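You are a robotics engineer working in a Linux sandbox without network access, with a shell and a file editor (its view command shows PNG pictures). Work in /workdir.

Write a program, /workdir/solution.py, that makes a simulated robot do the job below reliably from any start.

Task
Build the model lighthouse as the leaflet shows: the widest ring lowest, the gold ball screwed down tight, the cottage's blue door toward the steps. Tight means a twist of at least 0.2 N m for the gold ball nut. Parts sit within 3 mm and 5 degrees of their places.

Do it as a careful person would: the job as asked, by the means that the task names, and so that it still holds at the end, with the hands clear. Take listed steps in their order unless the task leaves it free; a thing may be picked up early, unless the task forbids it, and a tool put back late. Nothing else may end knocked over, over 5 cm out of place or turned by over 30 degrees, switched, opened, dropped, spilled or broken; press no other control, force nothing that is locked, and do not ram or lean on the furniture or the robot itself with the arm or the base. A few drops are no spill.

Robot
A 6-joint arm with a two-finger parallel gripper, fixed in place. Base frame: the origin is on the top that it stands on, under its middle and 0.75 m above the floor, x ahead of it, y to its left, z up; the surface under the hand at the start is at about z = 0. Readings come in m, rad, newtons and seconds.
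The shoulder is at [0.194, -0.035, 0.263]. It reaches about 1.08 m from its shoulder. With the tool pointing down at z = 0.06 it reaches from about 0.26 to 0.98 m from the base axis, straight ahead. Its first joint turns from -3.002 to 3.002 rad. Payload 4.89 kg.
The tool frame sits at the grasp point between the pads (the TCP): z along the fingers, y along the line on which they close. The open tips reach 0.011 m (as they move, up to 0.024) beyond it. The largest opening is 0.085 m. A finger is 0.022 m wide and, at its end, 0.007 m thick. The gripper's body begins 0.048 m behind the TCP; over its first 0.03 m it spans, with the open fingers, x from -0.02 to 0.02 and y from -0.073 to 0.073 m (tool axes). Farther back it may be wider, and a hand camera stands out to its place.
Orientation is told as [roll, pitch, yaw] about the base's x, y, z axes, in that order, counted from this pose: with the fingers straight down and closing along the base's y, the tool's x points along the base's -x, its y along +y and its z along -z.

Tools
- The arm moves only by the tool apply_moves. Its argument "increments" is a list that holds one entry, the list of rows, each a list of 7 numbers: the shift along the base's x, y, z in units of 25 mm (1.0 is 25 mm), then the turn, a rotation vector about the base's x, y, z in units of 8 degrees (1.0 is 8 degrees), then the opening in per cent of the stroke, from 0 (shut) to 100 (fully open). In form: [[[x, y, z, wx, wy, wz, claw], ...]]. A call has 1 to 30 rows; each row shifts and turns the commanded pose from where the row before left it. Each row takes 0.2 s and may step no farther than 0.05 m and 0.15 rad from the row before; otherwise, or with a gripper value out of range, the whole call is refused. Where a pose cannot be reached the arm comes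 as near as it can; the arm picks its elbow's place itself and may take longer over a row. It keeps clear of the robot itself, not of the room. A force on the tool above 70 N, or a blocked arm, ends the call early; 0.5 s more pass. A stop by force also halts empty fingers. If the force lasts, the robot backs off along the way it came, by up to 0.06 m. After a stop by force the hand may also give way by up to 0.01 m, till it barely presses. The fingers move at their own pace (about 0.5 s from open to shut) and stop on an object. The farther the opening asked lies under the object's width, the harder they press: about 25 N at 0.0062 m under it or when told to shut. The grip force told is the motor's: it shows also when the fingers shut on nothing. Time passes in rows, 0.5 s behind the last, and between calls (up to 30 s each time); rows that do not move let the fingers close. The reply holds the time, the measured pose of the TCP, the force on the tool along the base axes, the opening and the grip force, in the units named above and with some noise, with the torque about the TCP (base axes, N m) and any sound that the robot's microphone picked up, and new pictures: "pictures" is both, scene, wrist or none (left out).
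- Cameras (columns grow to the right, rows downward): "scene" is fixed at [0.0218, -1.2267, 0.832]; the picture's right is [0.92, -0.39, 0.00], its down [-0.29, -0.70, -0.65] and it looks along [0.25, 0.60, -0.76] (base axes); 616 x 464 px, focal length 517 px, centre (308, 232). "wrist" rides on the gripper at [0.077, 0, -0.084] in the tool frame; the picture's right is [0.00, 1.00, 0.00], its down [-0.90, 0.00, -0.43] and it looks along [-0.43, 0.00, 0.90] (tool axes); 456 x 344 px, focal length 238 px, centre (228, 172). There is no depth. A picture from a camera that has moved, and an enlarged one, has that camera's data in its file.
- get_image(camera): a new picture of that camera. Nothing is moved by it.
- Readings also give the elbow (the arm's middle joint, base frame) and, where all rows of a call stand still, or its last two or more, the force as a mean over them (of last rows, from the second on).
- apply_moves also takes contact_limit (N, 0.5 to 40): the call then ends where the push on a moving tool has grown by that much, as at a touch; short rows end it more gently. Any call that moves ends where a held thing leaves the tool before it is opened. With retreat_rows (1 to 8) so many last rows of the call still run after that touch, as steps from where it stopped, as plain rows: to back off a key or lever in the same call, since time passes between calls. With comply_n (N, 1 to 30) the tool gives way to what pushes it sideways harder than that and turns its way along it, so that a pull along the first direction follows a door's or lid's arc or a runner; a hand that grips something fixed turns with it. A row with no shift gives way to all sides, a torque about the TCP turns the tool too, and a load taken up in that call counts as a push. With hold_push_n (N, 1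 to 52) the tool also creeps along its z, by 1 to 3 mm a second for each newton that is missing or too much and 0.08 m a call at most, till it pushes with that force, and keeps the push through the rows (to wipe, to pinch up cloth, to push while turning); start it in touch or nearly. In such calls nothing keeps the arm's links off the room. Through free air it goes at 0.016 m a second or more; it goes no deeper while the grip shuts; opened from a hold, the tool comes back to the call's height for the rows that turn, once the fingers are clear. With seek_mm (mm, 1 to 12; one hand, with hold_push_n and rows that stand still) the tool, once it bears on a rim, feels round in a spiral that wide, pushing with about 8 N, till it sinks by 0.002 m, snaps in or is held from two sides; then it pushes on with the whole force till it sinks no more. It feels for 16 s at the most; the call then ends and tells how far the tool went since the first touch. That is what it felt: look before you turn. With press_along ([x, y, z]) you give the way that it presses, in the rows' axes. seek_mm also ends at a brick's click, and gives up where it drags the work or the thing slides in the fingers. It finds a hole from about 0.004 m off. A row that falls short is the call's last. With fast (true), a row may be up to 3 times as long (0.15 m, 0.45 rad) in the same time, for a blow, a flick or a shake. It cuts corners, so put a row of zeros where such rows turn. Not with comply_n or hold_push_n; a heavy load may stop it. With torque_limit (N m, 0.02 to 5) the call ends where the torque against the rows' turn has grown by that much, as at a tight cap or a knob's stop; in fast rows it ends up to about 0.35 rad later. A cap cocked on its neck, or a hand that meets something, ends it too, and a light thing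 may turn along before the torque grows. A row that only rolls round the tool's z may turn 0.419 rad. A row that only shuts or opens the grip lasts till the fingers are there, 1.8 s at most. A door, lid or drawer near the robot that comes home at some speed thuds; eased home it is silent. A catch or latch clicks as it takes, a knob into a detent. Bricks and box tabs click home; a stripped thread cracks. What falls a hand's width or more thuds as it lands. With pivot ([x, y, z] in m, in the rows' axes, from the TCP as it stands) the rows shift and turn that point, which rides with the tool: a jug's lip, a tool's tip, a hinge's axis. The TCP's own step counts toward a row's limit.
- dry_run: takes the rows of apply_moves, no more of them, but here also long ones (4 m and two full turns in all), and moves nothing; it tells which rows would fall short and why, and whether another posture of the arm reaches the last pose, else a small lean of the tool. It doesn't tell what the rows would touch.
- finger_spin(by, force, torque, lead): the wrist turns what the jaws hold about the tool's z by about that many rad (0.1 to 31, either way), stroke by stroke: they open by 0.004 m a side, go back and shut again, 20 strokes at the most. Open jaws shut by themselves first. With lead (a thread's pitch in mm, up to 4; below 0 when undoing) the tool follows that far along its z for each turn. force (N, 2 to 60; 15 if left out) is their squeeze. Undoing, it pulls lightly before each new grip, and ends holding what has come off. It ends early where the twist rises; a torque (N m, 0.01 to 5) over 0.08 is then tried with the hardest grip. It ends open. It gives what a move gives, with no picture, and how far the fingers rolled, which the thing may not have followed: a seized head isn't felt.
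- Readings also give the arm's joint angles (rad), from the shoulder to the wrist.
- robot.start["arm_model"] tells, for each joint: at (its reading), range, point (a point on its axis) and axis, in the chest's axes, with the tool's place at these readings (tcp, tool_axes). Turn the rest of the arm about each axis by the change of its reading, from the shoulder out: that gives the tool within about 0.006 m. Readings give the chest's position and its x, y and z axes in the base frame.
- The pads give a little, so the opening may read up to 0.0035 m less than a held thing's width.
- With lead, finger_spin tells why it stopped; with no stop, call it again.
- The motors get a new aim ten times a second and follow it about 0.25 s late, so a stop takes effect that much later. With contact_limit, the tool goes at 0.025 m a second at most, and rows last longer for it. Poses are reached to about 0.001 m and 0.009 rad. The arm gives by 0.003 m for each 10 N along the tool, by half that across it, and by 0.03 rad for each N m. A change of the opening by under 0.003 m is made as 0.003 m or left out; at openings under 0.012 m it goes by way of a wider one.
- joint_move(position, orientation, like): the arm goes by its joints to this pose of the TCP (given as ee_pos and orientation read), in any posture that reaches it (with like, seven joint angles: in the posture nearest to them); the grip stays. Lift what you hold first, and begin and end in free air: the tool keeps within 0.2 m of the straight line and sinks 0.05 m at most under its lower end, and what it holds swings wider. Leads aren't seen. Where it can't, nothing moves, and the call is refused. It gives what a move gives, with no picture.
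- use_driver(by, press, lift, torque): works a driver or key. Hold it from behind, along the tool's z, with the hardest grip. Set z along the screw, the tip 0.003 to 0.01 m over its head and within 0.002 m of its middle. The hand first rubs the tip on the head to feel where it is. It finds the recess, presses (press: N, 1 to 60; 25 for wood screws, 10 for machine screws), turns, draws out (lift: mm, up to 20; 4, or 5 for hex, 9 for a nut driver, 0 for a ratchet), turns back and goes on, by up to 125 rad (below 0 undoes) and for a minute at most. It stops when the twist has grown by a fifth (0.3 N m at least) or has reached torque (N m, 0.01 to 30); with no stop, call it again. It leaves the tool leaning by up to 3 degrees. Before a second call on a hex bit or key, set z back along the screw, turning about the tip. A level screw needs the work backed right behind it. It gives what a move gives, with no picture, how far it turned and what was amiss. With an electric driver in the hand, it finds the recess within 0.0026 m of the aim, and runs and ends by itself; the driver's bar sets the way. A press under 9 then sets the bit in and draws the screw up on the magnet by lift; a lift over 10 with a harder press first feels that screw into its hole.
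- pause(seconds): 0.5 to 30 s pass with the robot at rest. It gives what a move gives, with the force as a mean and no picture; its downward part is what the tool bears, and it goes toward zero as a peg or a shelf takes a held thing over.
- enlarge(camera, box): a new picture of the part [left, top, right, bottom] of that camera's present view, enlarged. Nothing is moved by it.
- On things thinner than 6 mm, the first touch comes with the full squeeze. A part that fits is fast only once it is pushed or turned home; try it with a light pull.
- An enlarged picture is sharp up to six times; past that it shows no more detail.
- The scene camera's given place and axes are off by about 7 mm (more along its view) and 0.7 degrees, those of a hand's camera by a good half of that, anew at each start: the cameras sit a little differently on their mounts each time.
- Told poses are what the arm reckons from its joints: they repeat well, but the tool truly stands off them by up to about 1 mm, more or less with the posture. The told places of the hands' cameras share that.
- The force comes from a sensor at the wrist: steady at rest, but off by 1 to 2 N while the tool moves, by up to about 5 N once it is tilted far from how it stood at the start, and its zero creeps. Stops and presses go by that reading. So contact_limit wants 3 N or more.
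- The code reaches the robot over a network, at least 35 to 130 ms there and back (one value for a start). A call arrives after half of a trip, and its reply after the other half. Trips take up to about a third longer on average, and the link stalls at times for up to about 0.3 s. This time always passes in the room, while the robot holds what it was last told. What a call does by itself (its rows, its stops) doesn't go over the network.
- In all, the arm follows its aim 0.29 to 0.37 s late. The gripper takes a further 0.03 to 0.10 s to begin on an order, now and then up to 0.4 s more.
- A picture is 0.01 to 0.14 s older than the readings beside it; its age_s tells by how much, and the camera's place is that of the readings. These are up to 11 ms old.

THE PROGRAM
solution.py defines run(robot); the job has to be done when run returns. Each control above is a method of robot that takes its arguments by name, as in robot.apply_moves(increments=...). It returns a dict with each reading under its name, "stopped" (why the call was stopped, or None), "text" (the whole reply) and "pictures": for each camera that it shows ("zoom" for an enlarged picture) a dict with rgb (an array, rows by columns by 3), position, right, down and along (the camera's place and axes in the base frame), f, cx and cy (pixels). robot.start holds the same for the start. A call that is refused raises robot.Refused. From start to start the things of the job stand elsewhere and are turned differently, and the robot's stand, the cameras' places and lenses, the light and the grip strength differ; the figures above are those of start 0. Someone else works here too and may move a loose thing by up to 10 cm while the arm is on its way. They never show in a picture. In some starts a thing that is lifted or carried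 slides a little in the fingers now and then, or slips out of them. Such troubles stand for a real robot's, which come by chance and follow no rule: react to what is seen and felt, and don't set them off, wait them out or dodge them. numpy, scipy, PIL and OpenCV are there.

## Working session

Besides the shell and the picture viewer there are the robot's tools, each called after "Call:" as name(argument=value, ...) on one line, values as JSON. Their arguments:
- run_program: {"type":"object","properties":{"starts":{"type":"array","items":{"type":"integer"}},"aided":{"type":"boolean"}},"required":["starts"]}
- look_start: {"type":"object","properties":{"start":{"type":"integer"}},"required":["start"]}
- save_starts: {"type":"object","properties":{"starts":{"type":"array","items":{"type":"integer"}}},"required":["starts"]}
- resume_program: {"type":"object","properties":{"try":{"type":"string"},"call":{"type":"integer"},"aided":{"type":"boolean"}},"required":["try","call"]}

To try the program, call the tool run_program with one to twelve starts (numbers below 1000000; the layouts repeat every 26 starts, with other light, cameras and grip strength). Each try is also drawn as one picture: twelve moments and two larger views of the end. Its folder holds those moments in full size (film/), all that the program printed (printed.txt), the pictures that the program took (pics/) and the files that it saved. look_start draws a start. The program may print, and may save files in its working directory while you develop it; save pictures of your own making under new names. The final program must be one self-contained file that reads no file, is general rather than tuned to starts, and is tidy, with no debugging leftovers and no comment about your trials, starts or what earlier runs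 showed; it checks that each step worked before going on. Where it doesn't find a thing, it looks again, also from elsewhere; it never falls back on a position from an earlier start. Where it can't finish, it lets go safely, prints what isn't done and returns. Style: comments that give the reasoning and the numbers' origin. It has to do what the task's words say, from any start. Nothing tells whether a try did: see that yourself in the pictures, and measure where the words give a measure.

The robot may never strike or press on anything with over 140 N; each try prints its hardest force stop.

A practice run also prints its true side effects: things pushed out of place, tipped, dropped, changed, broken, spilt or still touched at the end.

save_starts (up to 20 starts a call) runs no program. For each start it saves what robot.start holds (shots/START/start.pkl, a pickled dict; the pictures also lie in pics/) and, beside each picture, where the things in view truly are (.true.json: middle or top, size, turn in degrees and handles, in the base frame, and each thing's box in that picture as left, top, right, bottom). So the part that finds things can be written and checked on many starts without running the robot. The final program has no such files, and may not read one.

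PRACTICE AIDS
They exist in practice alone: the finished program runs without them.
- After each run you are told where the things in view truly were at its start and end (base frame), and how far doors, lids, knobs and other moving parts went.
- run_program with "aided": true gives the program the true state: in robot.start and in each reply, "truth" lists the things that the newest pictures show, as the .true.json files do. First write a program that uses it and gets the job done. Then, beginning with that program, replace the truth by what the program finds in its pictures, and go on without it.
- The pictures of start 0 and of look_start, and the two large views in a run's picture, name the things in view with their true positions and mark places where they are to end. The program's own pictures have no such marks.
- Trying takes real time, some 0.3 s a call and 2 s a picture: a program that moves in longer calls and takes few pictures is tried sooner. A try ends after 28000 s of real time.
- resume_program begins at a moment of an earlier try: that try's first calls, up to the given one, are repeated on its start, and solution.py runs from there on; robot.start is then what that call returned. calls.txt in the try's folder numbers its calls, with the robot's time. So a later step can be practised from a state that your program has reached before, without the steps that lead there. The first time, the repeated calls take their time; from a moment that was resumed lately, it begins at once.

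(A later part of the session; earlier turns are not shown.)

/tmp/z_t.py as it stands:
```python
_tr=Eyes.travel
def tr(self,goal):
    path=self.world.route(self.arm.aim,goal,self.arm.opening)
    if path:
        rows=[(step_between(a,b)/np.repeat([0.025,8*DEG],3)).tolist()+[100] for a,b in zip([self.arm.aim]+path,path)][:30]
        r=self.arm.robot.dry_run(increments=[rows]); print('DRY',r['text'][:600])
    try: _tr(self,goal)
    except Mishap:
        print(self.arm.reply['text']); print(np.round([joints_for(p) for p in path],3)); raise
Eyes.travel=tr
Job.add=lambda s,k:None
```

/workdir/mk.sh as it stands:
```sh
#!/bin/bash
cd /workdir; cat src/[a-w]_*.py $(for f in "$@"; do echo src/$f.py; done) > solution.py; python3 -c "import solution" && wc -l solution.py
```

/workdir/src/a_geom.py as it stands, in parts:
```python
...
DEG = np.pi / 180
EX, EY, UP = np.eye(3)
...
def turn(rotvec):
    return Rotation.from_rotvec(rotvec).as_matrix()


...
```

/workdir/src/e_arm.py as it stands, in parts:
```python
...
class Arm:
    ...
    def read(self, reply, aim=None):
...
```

Call:
run_program(starts=[52,53,54,55,56,57,58,59,60,61,62,63], aided=true)

```text
start 52: the program ran to its end; ended at 79 s after 64 calls; force stops 0; side effects: none; picture: runs/015_start52/film.png
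truly, at the start (base frame, m): grey model rock middle [0.221, -0.579, 0.112], turned -135.0 degrees; widest white tower ring middle [0.381, -0.253, 0.019], turned 5.0 degrees; wide red tower ring middle [0.129, -0.361, 0.021], turned 100.0 degrees; middle white tower ring middle [0.389, -0.364, 0.019], turned 175.0 degrees; narrow red tower ring middle [0.241, -0.274, 0.021], turned -83.0 degrees; narrowest white tower ring middle [0.156, -0.283, 0.021], turned -83.0 degrees; gallery middle [0.251, -0.361, 0.016], turned -83.0 degrees; yellow lens middle [0.156, -0.891, 0.02], turned 176.0 degrees; lantern glass middle [0.169, -0.934, 0.024], turned -83.0 degrees; round red roof middle [0.21, -0.845, 0.019], turned -136.0 degrees; white cottage middle [0.332, -0.826, 0.023], turned 7.0 degrees; cottage roof middle [0.336, -0.893, 0.025], turned 130.0 degrees; gold ball nut middle [0.127, -0.811, 0.02], turned -145.0 degrees; desk fan plug middle [0.638, -0.17, 0.15], turned -90.0 degrees; mosquito mat heater plug middle [0.638, -0.4, 0.15], turned -90.0 degrees; desk fan cord middle [0.592, -0.097, 0.024]
truly, at the end (base frame, m): grey model rock middle [0.221, -0.579, 0.112], turned -135.0 degrees; wide red tower ring middle [0.129, -0.361, 0.021], turned 100.0 degrees; middle white tower ring middle [0.389, -0.364, 0.019], turned 175.0 degrees; gallery middle [0.251, -0.361, 0.016], turned -83.0 degrees; yellow lens middle [0.156, -0.891, 0.02], turned 176.0 degrees; lantern glass middle [0.169, -0.934, 0.024], turned -83.0 degrees; round red roof middle [0.21, -0.845, 0.019], turned -136.0 degrees; white cottage middle [0.332, -0.826, 0.023], turned 7.0 degrees; cottage roof middle [0.336, -0.893, 0.025], turned 130.0 degrees; gold ball nut middle [0.127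, -0.811, 0.02], turned -145.0 degrees; lighthouse parts board middle [0.253, -0.883, 0.004], turned -83.0 degrees; lighthouse leaflet middle [0.52, -0.835, 0.133], turned -90.0 degrees; mosquito heater switch middle [0.46, -0.56, 0.025], turned to -7.0 degrees (shut -7.0, open 7.0); mosquito mat heater middle [0.508, -0.57, 0.028], turned -90.0 degrees
truly, parts that move: mosquito heater switch turns from -7 (shut) to 7 (open) degrees: -7 at the start, -7 to -7 on the way, -7 at the end; desk fan speed dial turns from 0 (shut) to 120 (open) degrees: 0 at the start, 0 to 0 on the way, 0 at the end
END call 64 t 78.6

start 53: the program ran to its end; ended at 73 s after 52 calls; force stops 0; side effects: none; picture: runs/015_start53/film.png
truly, at the start (base frame, m): grey model rock middle [0.099, -0.668, 0.112], turned -136.0 degrees; widest white tower ring middle [0.31, -0.246, 0.021], turned 117.0 degrees; wide red tower ring middle [0.072, -0.379, 0.021], turned -101.0 degrees; middle white tower ring middle [0.335, -0.351, 0.019], turned 86.0 degrees; narrow red tower ring middle [0.196, -0.282, 0.021], turned -89.0 degrees; narrowest white tower ring middle [0.081, -0.298, 0.021], turned -32.0 degrees; gallery middle [0.197, -0.37, 0.016], turned -89.0 degrees; yellow lens middle [0.221, -0.947, 0.02], turned 178.0 degrees; lantern glass middle [0.11, -0.95, 0.024], turned -90.0 degrees; round red roof middle [0.178, -0.858, 0.019], turned -180.0 degrees; white cottage middle [0.29, -0.834, 0.023], turned -160.0 degrees; cottage roof middle [0.298, -0.937, 0.025], turned -86.0 degrees; gold ball nut middle [0.003, -0.896, 0.013], turned -100.0 degrees; lighthouse ring board middle [0.196, -0.326, 0.004], turned -89.0 degrees; mosquito heater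 switch middle [0.41, -0.56, 0.025], turned to -7.0 degrees (shut -7.0, open 7.0); mosquito mat heater middle [0.458, -0.57, 0.028], turned -90.0 degrees
truly, at the end (base frame, m): grey model rock middle [0.099, -0.668, 0.112], turned -136.0 degrees; widest white tower ring middle [0.31, -0.246, 0.021], turned 117.0 degrees; wide red tower ring middle [0.072, -0.379, 0.021], turned -101.0 degrees; middle white tower ring middle [0.335, -0.351, 0.019], turned 86.0 degrees; narrow red tower ring middle [0.196, -0.282, 0.021], turned -89.0 degrees; narrowest white tower ring middle [0.081, -0.298, 0.021], turned -32.0 degrees; gallery middle [0.197, -0.37, 0.016], turned -89.0 degrees; yellow lens middle [0.221, -0.947, 0.02], turned 178.0 degrees; lantern glass middle [0.11, -0.95, 0.024], turned -90.0 degrees; round red roof middle [0.178, -0.858, 0.019], turned -180.0 degrees; white cottage middle [0.29, -0.834, 0.023], turned -160.0 degrees; cottage roof middle [0.298, -0.937, 0.025], turned -86.0 degrees; gold ball nut middle [0.003, -0.896, 0.013], turned -100.0 degrees; lighthouse parts board middle [0.2, -0.91, 0.004], turned -90.0 degrees
truly, parts that move: mosquito heater switch turns from -7 (shut) to 7 (open) degrees: -7 at the start, -7 to -7 on the way, -7 at the end
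END call 52 t 72.9

start 54: the program ran to its end; ended at 59 s after 48 calls; force stops 0; side effects: none; picture: runs/015_start54/film.png
truly, at the start (base frame, m): grey model rock middle [0.269, -0.598, 0.112], turned 103.0 degrees; widest white tower ring middle [0.423, -0.23, 0.021], turned 71.0 degrees; wide red tower ring middle [0.215, -0.314, 0.021], turned -90.0 degrees; middle white tower ring middle [0.396, -0.338, 0.021], turned -89.0 degrees; narrow red tower ring middle [0.3, -0.226, 0.021], turned -90.0 degrees; narrowest white tower ring middle [0.234, -0.23, 0.021], turned 138.0 degrees; gallery middle [0.3, -0.314, 0.016], turned -90.0 degrees; yellow lens middle [0.231, -0.85, 0.02], turned 5.0 degrees; lantern glass middle [0.21, -0.9, 0.024], turned -90.0 degrees; round red roof middle [0.306, -0.792, 0.019], turned 11.0 degrees; white cottage middle [0.411, -0.833, 0.023], turned 53.0 degrees; cottage roof middle [0.176, -0.833, 0.025], turned 8.0 degrees; gold ball nut middle [0.29, -0.862, 0.02], turned -137.0 degrees; mosquito mat heater plug middle [0.688, -0.35, 0.15], turned -90.0 degrees; desk fan plug middle [0.688, -0.12, 0.15], turned -90.0 degrees; lighthouse ring board middle [0.3, -0.27, 0.004], turned -90.0 degrees
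truly, at the end (base frame, m): grey model rock middle [0.269, -0.598, 0.112], turned 103.0 degrees; wide red tower ring middle [0.215, -0.314, 0.021], turned -90.0 degrees; middle white tower ring middle [0.396, -0.338, 0.021], turned -89.0 degrees; narrowest white tower ring middle [0.234, -0.23, 0.021], turned 138.0 degrees; yellow lens middle [0.231, -0.85, 0.02], turned 5.0 degrees; lantern glass middle [0.21, -0.9, 0.024], turned -90.0 degrees; round red roof middle [0.306, -0.792, 0.019], turned 11.0 degrees; white cottage middle [0.411, -0.833, 0.023], turned 53.0 degrees; cottage roof middle [0.176, -0.833, 0.025], turned 8.0 degrees; gold ball nut middle [0.29, -0.862, 0.02], turned -137.0 degrees; lighthouse parts board middle [0.3, -0.86, 0.004], turned -90.0 degrees; lighthouse leaflet middle [0.57, -0.785, 0.133], turned -90.0 degrees; mosquito heater switch middle [0.51, -0.51, 0.025], turned to -7.0 degrees (shut -7.0, open 7.0); mosquito mat heater middle [0.558, -0.52, 0.028], turned -90.0 degrees
truly, parts that move: mosquito heater switch turns from -7 (shut) to 7 (open) degrees: -7 at the start, -7 to -7 on the way, -7 at the end
END call 48 t 59.1

start 55: the program ran to its end; ended at 16 s after 10 calls; force stops 0; side effects: none; picture: runs/015_start55/film.png
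truly, at the start (base frame, m): grey model rock middle [0.185, -0.619, 0.112], turned -98.0 degrees; widest white tower ring middle [0.391, -0.222, 0.019], turned 72.0 degrees; wide red tower ring middle [0.173, -0.325, 0.021], turned 94.0 degrees; middle white tower ring middle [0.343, -0.351, 0.021], turned -97.0 degrees; narrow red tower ring middle [0.241, -0.235, 0.021], turned 113.0 degrees; narrowest white tower ring middle [0.146, -0.232, 0.021], turned 69.0 degrees; gallery middle [0.248, -0.311, 0.016], turned -93.0 degrees; yellow lens middle [0.15, -0.75, 0.009], turned 180.0 degrees; lantern glass middle [0.144, -0.825, 0.024], turned 159.0 degrees; round red roof middle [0.221, -0.835, 0.019], turned 165.0 degrees; white cottage middle [0.35, -0.787, 0.023], turned -138.0 degrees; cottage roof middle [0.335, -0.902, 0.025], turned 0.0 degrees; gold ball nut middle [0.269, -0.909, 0.02], turned -143.0 degrees; lighthouse ring board middle [0.25, -0.267, 0.004], turned -93.0 degrees; mosquito heater switch middle [0.46, -0.51, 0.025], turned to -7.0 degrees (shut -7.0, open 7.0); mosquito mat heater middle [0.508, -0.52, 0.028], turned -90.0 degrees
truly, at the end (base frame, m): grey model rock middle [0.185, -0.619, 0.112], turned -98.0 degrees; widest white tower ring middle [0.391, -0.222, 0.019], turned 72.0 degrees; wide red tower ring middle [0.173, -0.325, 0.021], turned 94.0 degrees; middle white tower ring middle [0.343, -0.351, 0.021], turned -97.0 degrees; narrow red tower ring middle [0.241, -0.235, 0.021], turned 113.0 degrees; narrowest white tower ring middle [0.146, -0.232, 0.021], turned 69.0 degrees; gallery middle [0.248, -0.311, 0.016], turned -93.0 degrees; yellow lens middle [0.15, -0.75, 0.009], turned 180.0 degrees; lantern glass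 middle [0.144, -0.825, 0.024], turned 159.0 degrees; round red roof middle [0.221, -0.835, 0.019], turned 165.0 degrees; white cottage middle [0.35, -0.787, 0.023], turned -138.0 degrees; cottage roof middle [0.335, -0.902, 0.025], turned 0.0 degrees; gold ball nut middle [0.269, -0.909, 0.02], turned -143.0 degrees; lighthouse ring board middle [0.25, -0.267, 0.004], turned -93.0 degrees
truly, parts that move: mosquito heater switch turns from -7 (shut) to 7 (open) degrees: -7 at the start, -7 to -7 on the way, -7 at the end; desk fan vanes turns from 0 (shut) to 180 (open) degrees: 0 at the start, 0 to 0 on the way, 0 at the end
Traceback (most recent call last):
  File "solution.py", line 1685, in run
    try: _run(spy)
         ~~~~^^^^^
  File "solution.py", line 1645, in run
    Job(robot).build()
    ~~~~~~~~~~~~~~~~^^
  File "solution.py", line 1744, in build
    t=TRUTH['lighthouse leaflet']; c=np.array(t['centre'])
      ~~~~~^^^^^^^^^^^^^^^^^^^^^^
KeyError: 'lighthouse leaflet'

END call 10 t 15.7

start 56: the program ran to its end; ended at 84 s after 64 calls; force stops 0; side effects: none; picture: runs/015_start56/film.png
truly, at the start (base frame, m): grey model rock middle [0.241, -0.538, 0.112], turned 176.0 degrees; widest white tower ring middle [0.439, -0.19, 0.019], turned -152.0 degrees; wide red tower ring middle [0.159, -0.358, 0.019], turned 100.0 degrees; middle white tower ring middle [0.428, -0.328, 0.021], turned -15.0 degrees; narrow red tower ring middle [0.3, -0.226, 0.021], turned -90.0 degrees; narrowest white tower ring middle [0.215, -0.226, 0.021], turned -90.0 degrees; gallery middle [0.3, -0.314, 0.016], turned -90.0 degrees; yellow lens middle [0.393, -0.832, 0.02], turned 13.0 degrees; lantern glass middle [0.175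, -0.864, 0.024], turned -164.0 degrees; round red roof middle [0.269, -0.782, 0.019], turned 174.0 degrees; white cottage middle [0.342, -0.808, 0.023], turned -92.0 degrees; cottage roof middle [0.363, -0.899, 0.025], turned -2.0 degrees; gold ball nut middle [0.475, -0.794, 0.013], turned 104.0 degrees; lighthouse ring board middle [0.3, -0.27, 0.004], turned -90.0 degrees
truly, at the end (base frame, m): grey model rock middle [0.241, -0.538, 0.112], turned 176.0 degrees; widest white tower ring middle [0.439, -0.19, 0.019], turned -152.0 degrees; wide red tower ring middle [0.159, -0.358, 0.019], turned 100.0 degrees; narrow red tower ring middle [0.3, -0.226, 0.021], turned -90.0 degrees; narrowest white tower ring middle [0.215, -0.226, 0.021], turned -90.0 degrees; gallery middle [0.3, -0.314, 0.016], turned -90.0 degrees; yellow lens middle [0.393, -0.832, 0.02], turned 13.0 degrees; lantern glass middle [0.175, -0.864, 0.024], turned -164.0 degrees; round red roof middle [0.269, -0.782, 0.019], turned 174.0 degrees; white cottage middle [0.342, -0.808, 0.023], turned -92.0 degrees; cottage roof middle [0.363, -0.899, 0.025], turned -2.0 degrees; gold ball nut middle [0.475, -0.794, 0.013], turned 104.0 degrees; lighthouse leaflet middle [0.583, -0.786, 0.133], turned -90.0 degrees; lighthouse parts board middle [0.28, -0.853, 0.004], turned -92.0 degrees; mosquito mat heater middle [0.558, -0.52, 0.028], turned -90.0 degrees; mosquito mat heater cord middle [0.646, -0.4, 0.027]
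truly, parts that move: mosquito heater switch turns from -7 (shut) to 7 (open) degrees: -7 at the start, -7 to -7 on the way, -7 at the end
END call 64 t 84.3

start 57: the program ran to its end; ended at 88 s after 64 calls; force stops 0; side effects: none; picture: runs/015_start57/film.png
truly, at the start (base frame, m): grey model rock middle [0.628, -0.264, 0.112], turned 98.0 degrees; widest white tower ring middle [0.52, 0.106, 0.019], turned 114.0 degrees; wide red tower ring middle [0.379, -0.124, 0.021], turned -52.0 degrees; middle white tower ring middle [0.565, -0.008, 0.021], turned -66.0 degrees; narrow red tower ring middle [0.405, -0.011, 0.021], turned 58.0 degrees; narrowest white tower ring middle [0.347, -0.043, 0.021], turned -45.0 degrees; gallery middle [0.488, -0.058, 0.016], turned 128.0 degrees; yellow lens middle [0.848, -0.427, 0.02], turned -43.0 degrees; lantern glass middle [0.762, -0.514, 0.024], turned -150.0 degrees; round red roof middle [0.885, -0.342, 0.019], turned 177.0 degrees; white cottage middle [0.698, -0.459, 0.022], turned 23.0 degrees; cottage roof middle [0.938, -0.398, 0.025], turned 42.0 degrees; gold ball nut middle [0.823, -0.393, 0.02], turned -136.0 degrees; lighthouse ring board middle [0.438, -0.014, 0.004], turned -45.0 degrees; mosquito heater switch middle [0.757, -0.035, 0.025], turned to -7.0 degrees (shut -7.0, open 7.0); mosquito mat heater middle [0.797, -0.009, 0.028], turned -45.0 degrees
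truly, at the end (base frame, m): grey model rock middle [0.628, -0.264, 0.112], turned 98.0 degrees; widest white tower ring middle [0.52, 0.106, 0.019], turned 114.0 degrees; wide red tower ring middle [0.379, -0.124, 0.021], turned -52.0 degrees; middle white tower ring middle [0.565, -0.008, 0.021], turned -66.0 degrees; narrowest white tower ring middle [0.347, -0.043, 0.021], turned -45.0 degrees; yellow lens middle [0.848, -0.427, 0.02], turned -43.0 degrees; lantern glass middle [0.762, -0.514, 0.024], turned -150.0 degrees; round red roof middle [0.885, -0.342, 0.019], turned 177.0 degrees; white cottage middle [0.698, -0.459, 0.022], turned 23.0 degrees; cottage roof middle [0.938, -0.398, 0.025], turned 42.0 degrees; gold ball nut middle [0.823, -0.393, 0.02], turned -136.0 degrees; lighthouse parts board middle [0.846, -0.423, 0.004], turned -48.0 degrees; lighthouse leaflet middle [0.998, -0.188, 0.133], turned -44.0 degrees; mosquito heater switch middle [0.757, -0.035, 0.025], turned to -7.0 degrees (shut -7.0, open 7.0); mosquito mat heater middle [0.797, -0.009, 0.028], turned -45.0 degrees
truly, parts that move: mosquito heater switch turns from -7 (shut) to 7 (open) degrees: -7 at the start, -7 to -7 on the way, -7 at the end
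END call 64 t 87.6

start 58: the program ran to its end; ended at 73 s after 60 calls; force stops 0; side effects: none; picture: runs/015_start58/film.png
truly, at the start (base frame, m): grey model rock middle [0.186, -0.595, 0.112], turned -103.0 degrees; widest white tower ring middle [0.424, -0.224, 0.021], turned -7.0 degrees; wide red tower ring middle [0.174, -0.372, 0.019], turned -130.0 degrees; middle white tower ring middle [0.385, -0.314, 0.021], turned -90.0 degrees; narrow red tower ring middle [0.3, -0.226, 0.021], turned -90.0 degrees; narrowest white tower ring middle [0.228, -0.225, 0.021], turned -45.0 degrees; gallery middle [0.3, -0.314, 0.016], turned -90.0 degrees; yellow lens middle [0.245, -0.835, 0.02], turned 8.0 degrees; lantern glass middle [0.24, -0.894, 0.024], turned -80.0 degrees; round red roof middle [0.295, -0.815, 0.019], turned -90.0 degrees; white cottage middle [0.418, -0.812, 0.023], turned -174.0 degrees; cottage roof middle [0.385, -0.902, 0.025], turned 0.0 degrees; gold ball nut middle [0.302, -0.867, 0.02], turned 179.0 degrees
truly, at the end (base frame, m): grey model rock middle [0.186, -0.595, 0.112], turned -103.0 degrees; widest white tower ring middle [0.424, -0.224, 0.021], turned -7.0 degrees; wide red tower ring middle [0.174, -0.372, 0.019], turned -130.0 degrees; middle white tower ring middle [0.385, -0.314, 0.021], turned -90.0 degrees; yellow lens middle [0.245, -0.835, 0.02], turned 8.0 degrees; lantern glass middle [0.24, -0.894, 0.024], turned -80.0 degrees; round red roof middle [0.295, -0.815, 0.019], turned -90.0 degrees; white cottage middle [0.418, -0.812, 0.023], turned -174.0 degrees; cottage roof middle [0.385, -0.902, 0.025], turned 0.0 degrees; gold ball nut middle [0.302, -0.867, 0.02],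 turned 179.0 degrees; lighthouse parts board middle [0.3, -0.86, 0.004], turned -90.0 degrees; lighthouse leaflet middle [0.57, -0.785, 0.133], turned -90.0 degrees
truly, parts that move: mosquito heater switch turns from -7 (shut) to 7 (open) degrees: -7 at the start, -7 to -7 on the way, -7 at the end
END call 60 t 73.0

start 59: the program ran to its end; ended at 79 s after 60 calls; force stops 0; side effects: none; picture: runs/015_start59/film.png
truly, at the start (base frame, m): grey model rock middle [0.55, -0.298, 0.112], turned -82.0 degrees; widest white tower ring middle [0.444, 0.124, 0.02], turned 130.0 degrees; wide red tower ring middle [0.409, -0.105, 0.021], turned -45.0 degrees; middle white tower ring middle [0.525, 0.059, 0.021], turned -25.0 degrees; narrow red tower ring middle [0.407, 0.017, 0.021], turned -45.0 degrees; narrowest white tower ring middle [0.347, -0.043, 0.021], turned -45.0 degrees; gallery middle [0.509, -0.069, 0.016], turned -48.0 degrees; yellow lens middle [0.676, -0.467, 0.009], turned 113.0 degrees; lantern glass middle [0.789, -0.519, 0.024], turned 154.0 degrees; round red roof middle [0.804, -0.369, 0.019], turned -143.0 degrees; white cottage middle [0.874, -0.326, 0.023], turned 48.0 degrees; cottage roof middle [0.926, -0.375, 0.025], turned -93.0 degrees; gold ball nut middle [0.875, -0.457, 0.02], turned -42.0 degrees
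truly, at the end (base frame, m): grey model rock middle [0.55, -0.298, 0.112], turned -82.0 degrees; widest white tower ring middle [0.444, 0.124, 0.02], turned 130.0 degrees; wide red tower ring middle [0.409, -0.105, 0.021], turned -45.0 degrees; middle white tower ring middle [0.525, 0.059, 0.021], turned -25.0 degrees; narrow red tower ring middle [0.407, 0.017, 0.021], turned -45.0 degrees; narrowest white tower ring middle [0.347, -0.043, 0.021], turned -45.0 degrees; gallery middle [0.509, -0.069, 0.016], turned -48.0 degrees; yellow lens middle [0.676, -0.467, 0.009], turned 113.0 degrees; lantern glass middle [0.789, -0.519, 0.024], turned 154.0 degrees; round red roof middle [0.804, -0.369, 0.019], turned -143.0 degrees; white cottage middle [0.874, -0.326, 0.023], turned 48.0 degrees; cottage roof middle [0.926, -0.375, 0.025], turned -93.0 degrees; gold ball nut middle [0.875, -0.457, 0.02], turned -42.0 degrees; lighthouse parts board middle [0.853, -0.421, 0.004], turned -42.0 degrees; lighthouse leaflet middle [0.993, -0.188, 0.133], turned -45.0 degrees
truly, parts that move: mosquito heater switch turns from -7 (shut) to 7 (open) degrees: -7 at the start, -7 to -7 on the way, -7 at the end
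END call 60 t 78.8

start 60: the program ran to its end; ended at 60 s after 56 calls; force stops 0; side effects: none; picture: runs/015_start60/film.png
truly, at the start (base frame, m): grey model rock middle [0.096, -0.641, 0.112], turned -30.0 degrees; widest white tower ring middle [0.299, -0.223, 0.021], turned -150.0 degrees; wide red tower ring middle [0.098, -0.405, 0.021], turned 134.0 degrees; middle white tower ring middle [0.294, -0.385, 0.021], turned 7.0 degrees; narrow red tower ring middle [0.191, -0.271, 0.021], turned -85.0 degrees; narrowest white tower ring middle [0.12, -0.287, 0.021], turned 163.0 degrees; gallery middle [0.199, -0.358, 0.016], turned -85.0 degrees; yellow lens middle [0.216, -0.815, 0.02], turned 169.0 degrees; lantern glass middle [0.097, -0.882, 0.024], turned 172.0 degrees; round red roof middle [0.17, -0.927, 0.019], turned -97.0 degrees; white cottage middle [0.272, -0.826, 0.023], turned 149.0 degrees; cottage roof middle [0.271, -0.927, 0.025], turned 5.0 degrees; gold ball nut middle [0.067, -0.823, 0.02], turned 111.0 degrees; lighthouse ring board middle [0.195, -0.314, 0.004], turned -85.0 degrees; mosquito heater switch middle [0.41, -0.56, 0.025], turned to -7.0 degrees (shut -7.0, open 7.0); mosquito mat heater middle [0.458, -0.57, 0.028], turned -90.0 degrees
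truly, at the end (base frame, m): grey model rock middle [0.096, -0.641, 0.112], turned -30.0 degrees; widest white tower ring middle [0.299, -0.223, 0.021], turned -150.0 degrees; wide red tower ring middle [0.098, -0.405, 0.021], turned 134.0 degrees; middle white tower ring middle [0.294, -0.385, 0.021], turned 7.0 degrees; narrow red tower ring middle [0.191, -0.271, 0.021], turned -85.0 degrees; narrowest white tower ring middle [0.12, -0.287, 0.021], turned 163.0 degrees; gallery middle [0.199, -0.358, 0.016], turned -85.0 degrees; yellow lens middle [0.216, -0.815, 0.02], turned 169.0 degrees; lantern glass middle [0.097, -0.882, 0.024], turned 172.0 degrees; round red roof middle [0.17, -0.927, 0.019], turned -97.0 degrees; white cottage middle [0.272, -0.826, 0.023], turned 149.0 degrees; cottage roof middle [0.271, -0.927, 0.025], turned 5.0 degrees; gold ball nut middle [0.067, -0.823, 0.02], turned 111.0 degrees; lighthouse parts board middle [0.183, -0.893, 0.004], turned -85.0 degrees; lighthouse leaflet middle [0.473, -0.839, 0.133], turned -90.0 degrees; mosquito heater switch middle [0.41, -0.56, 0.025], turned to -7.0 degrees (shut -7.0, open 7.0)
truly, parts that move: mosquito heater switch turns from -7 (shut) to 7 (open) degrees: -7 at the start, -7 to -7 on the way, -7 at the end
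END call 56 t 60.1

start 61: the program ran to its end; ended at 77 s after 56 calls; force stops 0; side effects: none; picture: runs/015_start61/film.png
truly, at the start (base frame, m): grey model rock middle [0.231, -0.541, 0.112], turned -14.0 degrees; widest white tower ring middle [0.417, -0.217, 0.021], turned 60.0 degrees; wide red tower ring middle [0.22, -0.372, 0.019], turned -1.0 degrees; middle white tower ring middle [0.385, -0.314, 0.021], turned -90.0 degrees; narrow red tower ring middle [0.3, -0.226, 0.021], turned -90.0 degrees; narrowest white tower ring middle [0.172, -0.241, 0.021], turned -120.0 degrees; gallery middle [0.3, -0.314, 0.016], turned -90.0 degrees; yellow lens middle [0.183, -0.838, 0.02], turned -170.0 degrees; lantern glass middle [0.233, -0.89, 0.024], turned 147.0 degrees; round red roof middle [0.371, -0.838, 0.019], turned 104.0 degrees; white cottage middle [0.42, -0.758, 0.02], turned -106.0 degrees; cottage roof middle [0.385, -0.902, 0.025], turned 0.0 degrees; gold ball nut middle [0.182, -0.773, 0.02], turned 34.0 degrees; mosquito mat heater plug middle [0.688, -0.35, 0.15], turned -90.0 degrees; mosquito heater switch middle [0.51, -0.51, 0.025], turned to -7.0 degrees (shut -7.0, open 7.0); mosquito mat heater cord middle [0.646, -0.4, 0.027]
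truly, at the end (base frame, m): grey model rock middle [0.231, -0.541, 0.112], turned -14.0 degrees; widest white tower ring middle [0.417, -0.217, 0.021], turned 60.0 degrees; wide red tower ring middle [0.22, -0.372, 0.019], turned -1.0 degrees; middle white tower ring middle [0.385, -0.314, 0.021], turned -90.0 degrees; narrowest white tower ring middle [0.172, -0.241, 0.021], turned -120.0 degrees; yellow lens middle [0.183, -0.838, 0.02], turned -170.0 degrees; lantern glass middle [0.233, -0.89, 0.024], turned 147.0 degrees; round red roof middle [0.371, -0.838, 0.019], turned 104.0 degrees; white cottage middle [0.42, -0.758, 0.02], turned -106.0 degrees; cottage roof middle [0.385, -0.902, 0.025], turned 0.0 degrees; gold ball nut middle [0.182, -0.773, 0.02], turned 34.0 degrees; lighthouse parts board middle [0.3, -0.86, 0.004], turned -90.0 degrees; lighthouse leaflet middle [0.571, -0.791, 0.133], turned -90.0 degrees; mosquito heater switch middle [0.51, -0.51, 0.025], turned to -7.0 degrees (shut -7.0, open 7.0); mosquito mat heater middle [0.558, -0.52, 0.028], turned -90.0 degrees
truly, parts that move: mosquito heater switch turns from -7 (shut) to 7 (open) degrees: -7 at the start, -7 to -7 on the way, -7 at the end; desk fan vanes turns from 0 (shut) to 180 (open) degrees: 0 at the start, 0 to 0 on the way, 0 at the end
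END call 56 t 76.4

start 62: the program ran to its end; ended at 84 s after 68 calls; force stops 0; side effects: none; picture: runs/015_start62/film.png
truly, at the start (base frame, m): grey model rock middle [0.233, -0.633, 0.112], turned -81.0 degrees; widest white tower ring middle [0.409, -0.254, 0.021], turned 81.0 degrees; wide red tower ring middle [0.166, -0.357, 0.021], turned -115.0 degrees; middle white tower ring middle [0.433, -0.362, 0.019], turned 67.0 degrees; narrow red tower ring middle [0.317, -0.258, 0.021], turned 25.0 degrees; narrowest white tower ring middle [0.16, -0.257, 0.02], turned -147.0 degrees; gallery middle [0.319, -0.365, 0.016], turned -39.0 degrees; yellow lens middle [0.195, -0.791, 0.02], turned 127.0 degrees; lantern glass middle [0.259, -0.815, 0.024], turned 176.0 degrees; round red roof middle [0.32, -0.829, 0.019], turned -173.0 degrees; white cottage middle [0.428, -0.779, 0.021], turned 98.0 degrees; cottage roof middle [0.417, -0.883, 0.025], turned 24.0 degrees; gold ball nut middle [0.322, -0.887, 0.02], turned -135.0 degrees; lighthouse parts board middle [0.3, -0.86, 0.004], turned -90.0 degrees
truly, at the end (base frame, m): grey model rock middle [0.233, -0.633, 0.112], turned -81.0 degrees; wide red tower ring middle [0.166, -0.357, 0.021], turned -115.0 degrees; middle white tower ring middle [0.433, -0.362, 0.019], turned 67.0 degrees; narrowest white tower ring middle [0.16, -0.257, 0.02], turned -147.0 degrees; yellow lens middle [0.195, -0.791, 0.02], turned 127.0 degrees; lantern glass middle [0.259, -0.815, 0.024], turned 176.0 degrees; round red roof middle [0.32, -0.829, 0.019], turned -173.0 degrees; cottage roof middle [0.417, -0.883, 0.025], turned 24.0 degrees; gold ball nut middle [0.322, -0.887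, 0.02], turned -135.0 degrees; lighthouse parts board middle [0.3, -0.86, 0.004], turned -90.0 degrees; lighthouse leaflet middle [0.57, -0.785, 0.133], turned -90.0 degrees; mosquito heater switch middle [0.51, -0.51, 0.025], turned to -7.0 degrees (shut -7.0, open 7.0); mosquito mat heater middle [0.558, -0.52, 0.028], turned -90.0 degrees
truly, parts that move: mosquito heater switch turns from -7 (shut) to 7 (open) degrees: -7 at the start, -7 to -7 on the way, -7 at the end
END call 68 t 84.1

start 63: the program ran to its end; ended at 90 s after 65 calls; force stops 0; side effects: none; picture: runs/015_start63/film.png
truly, at the start (base frame, m): grey model rock middle [0.242, -0.615, 0.112], turned -106.0 degrees; widest white tower ring middle [0.415, -0.266, 0.021], turned 23.0 degrees; wide red tower ring middle [0.194, -0.419, 0.02], turned -166.0 degrees; middle white tower ring middle [0.406, -0.4, 0.021], turned 59.0 degrees; narrow red tower ring middle [0.292, -0.276, 0.021], turned -89.0 degrees; narrowest white tower ring middle [0.207, -0.278, 0.021], turned -89.0 degrees; gallery middle [0.294, -0.364, 0.016], turned -89.0 degrees; yellow lens middle [0.19, -0.876, 0.02], turned 8.0 degrees; lantern glass middle [0.185, -0.948, 0.024], turned 86.0 degrees; round red roof middle [0.303, -0.889, 0.019], turned 20.0 degrees; white cottage middle [0.429, -0.833, 0.021], turned -49.0 degrees; cottage roof middle [0.419, -0.919, 0.025], turned 104.0 degrees; gold ball nut middle [0.143, -0.768, 0.013], turned 37.0 degrees
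truly, at the end (base frame, m): grey model rock middle [0.242, -0.615, 0.112], turned -106.0 degrees; widest white tower ring middle [0.415, -0.266, 0.021], turned 23.0 degrees; wide red tower ring middle [0.194, -0.419, 0.02], turned -166.0 degrees; middle white tower ring middle [0.406, -0.4, 0.021], turned 59.0 degrees; narrow red tower ring middle [0.292, -0.276, 0.021], turned -89.0 degrees; gallery middle [0.294, -0.364, 0.016], turned -89.0 degrees; yellow lens middle [0.19, -0.876, 0.02], turned 8.0 degrees; lantern glass middle [0.185, -0.948, 0.024], turned 86.0 degrees; round red roof middle [0.303, -0.889, 0.019], turned 20.0 degrees; white cottage middle [0.429, -0.833, 0.021], turned -49.0 degrees; cottage roof middle [0.419, -0.919, 0.025], turned 104.0 degrees; gold ball nut middle [0.143, -0.768, 0.013], turned 37.0 degrees; lighthouse parts board middle [0.3, -0.91, 0.004], turned -90.0 degrees; lighthouse leaflet middle [0.57, -0.835, 0.133], turned -90.0 degrees
truly, parts that move: mosquito heater switch turns from -7 (shut) to 7 (open) degrees: -7 at the start, -7 to -7 on the way, -7 at the end
END call 65 t 90.1
```

```bash
cd /workdir && python3 - <<'E'
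s=open('src/z_t.py').read()
s=s.replace("    t=TRUTH['lighthouse leaflet']; c=","""    if 'lighthouse leaflet' not in TRUTH:
        h=TRUTH['mosquito mat heater']; TRUTH['lighthouse leaflet']=dict(yaw=h['yaw'],centre=np.array(h['centre'])+turn(UP*(h['yaw']+90)*DEG)@[0.012,-0.265,0])
    t=TRUTH['lighthouse leaflet']; c=""")
open('src/z_t.py','w').write(s)
E
./mk.sh y_dev z_aid z_t
```

```text
1766 solution.py
```

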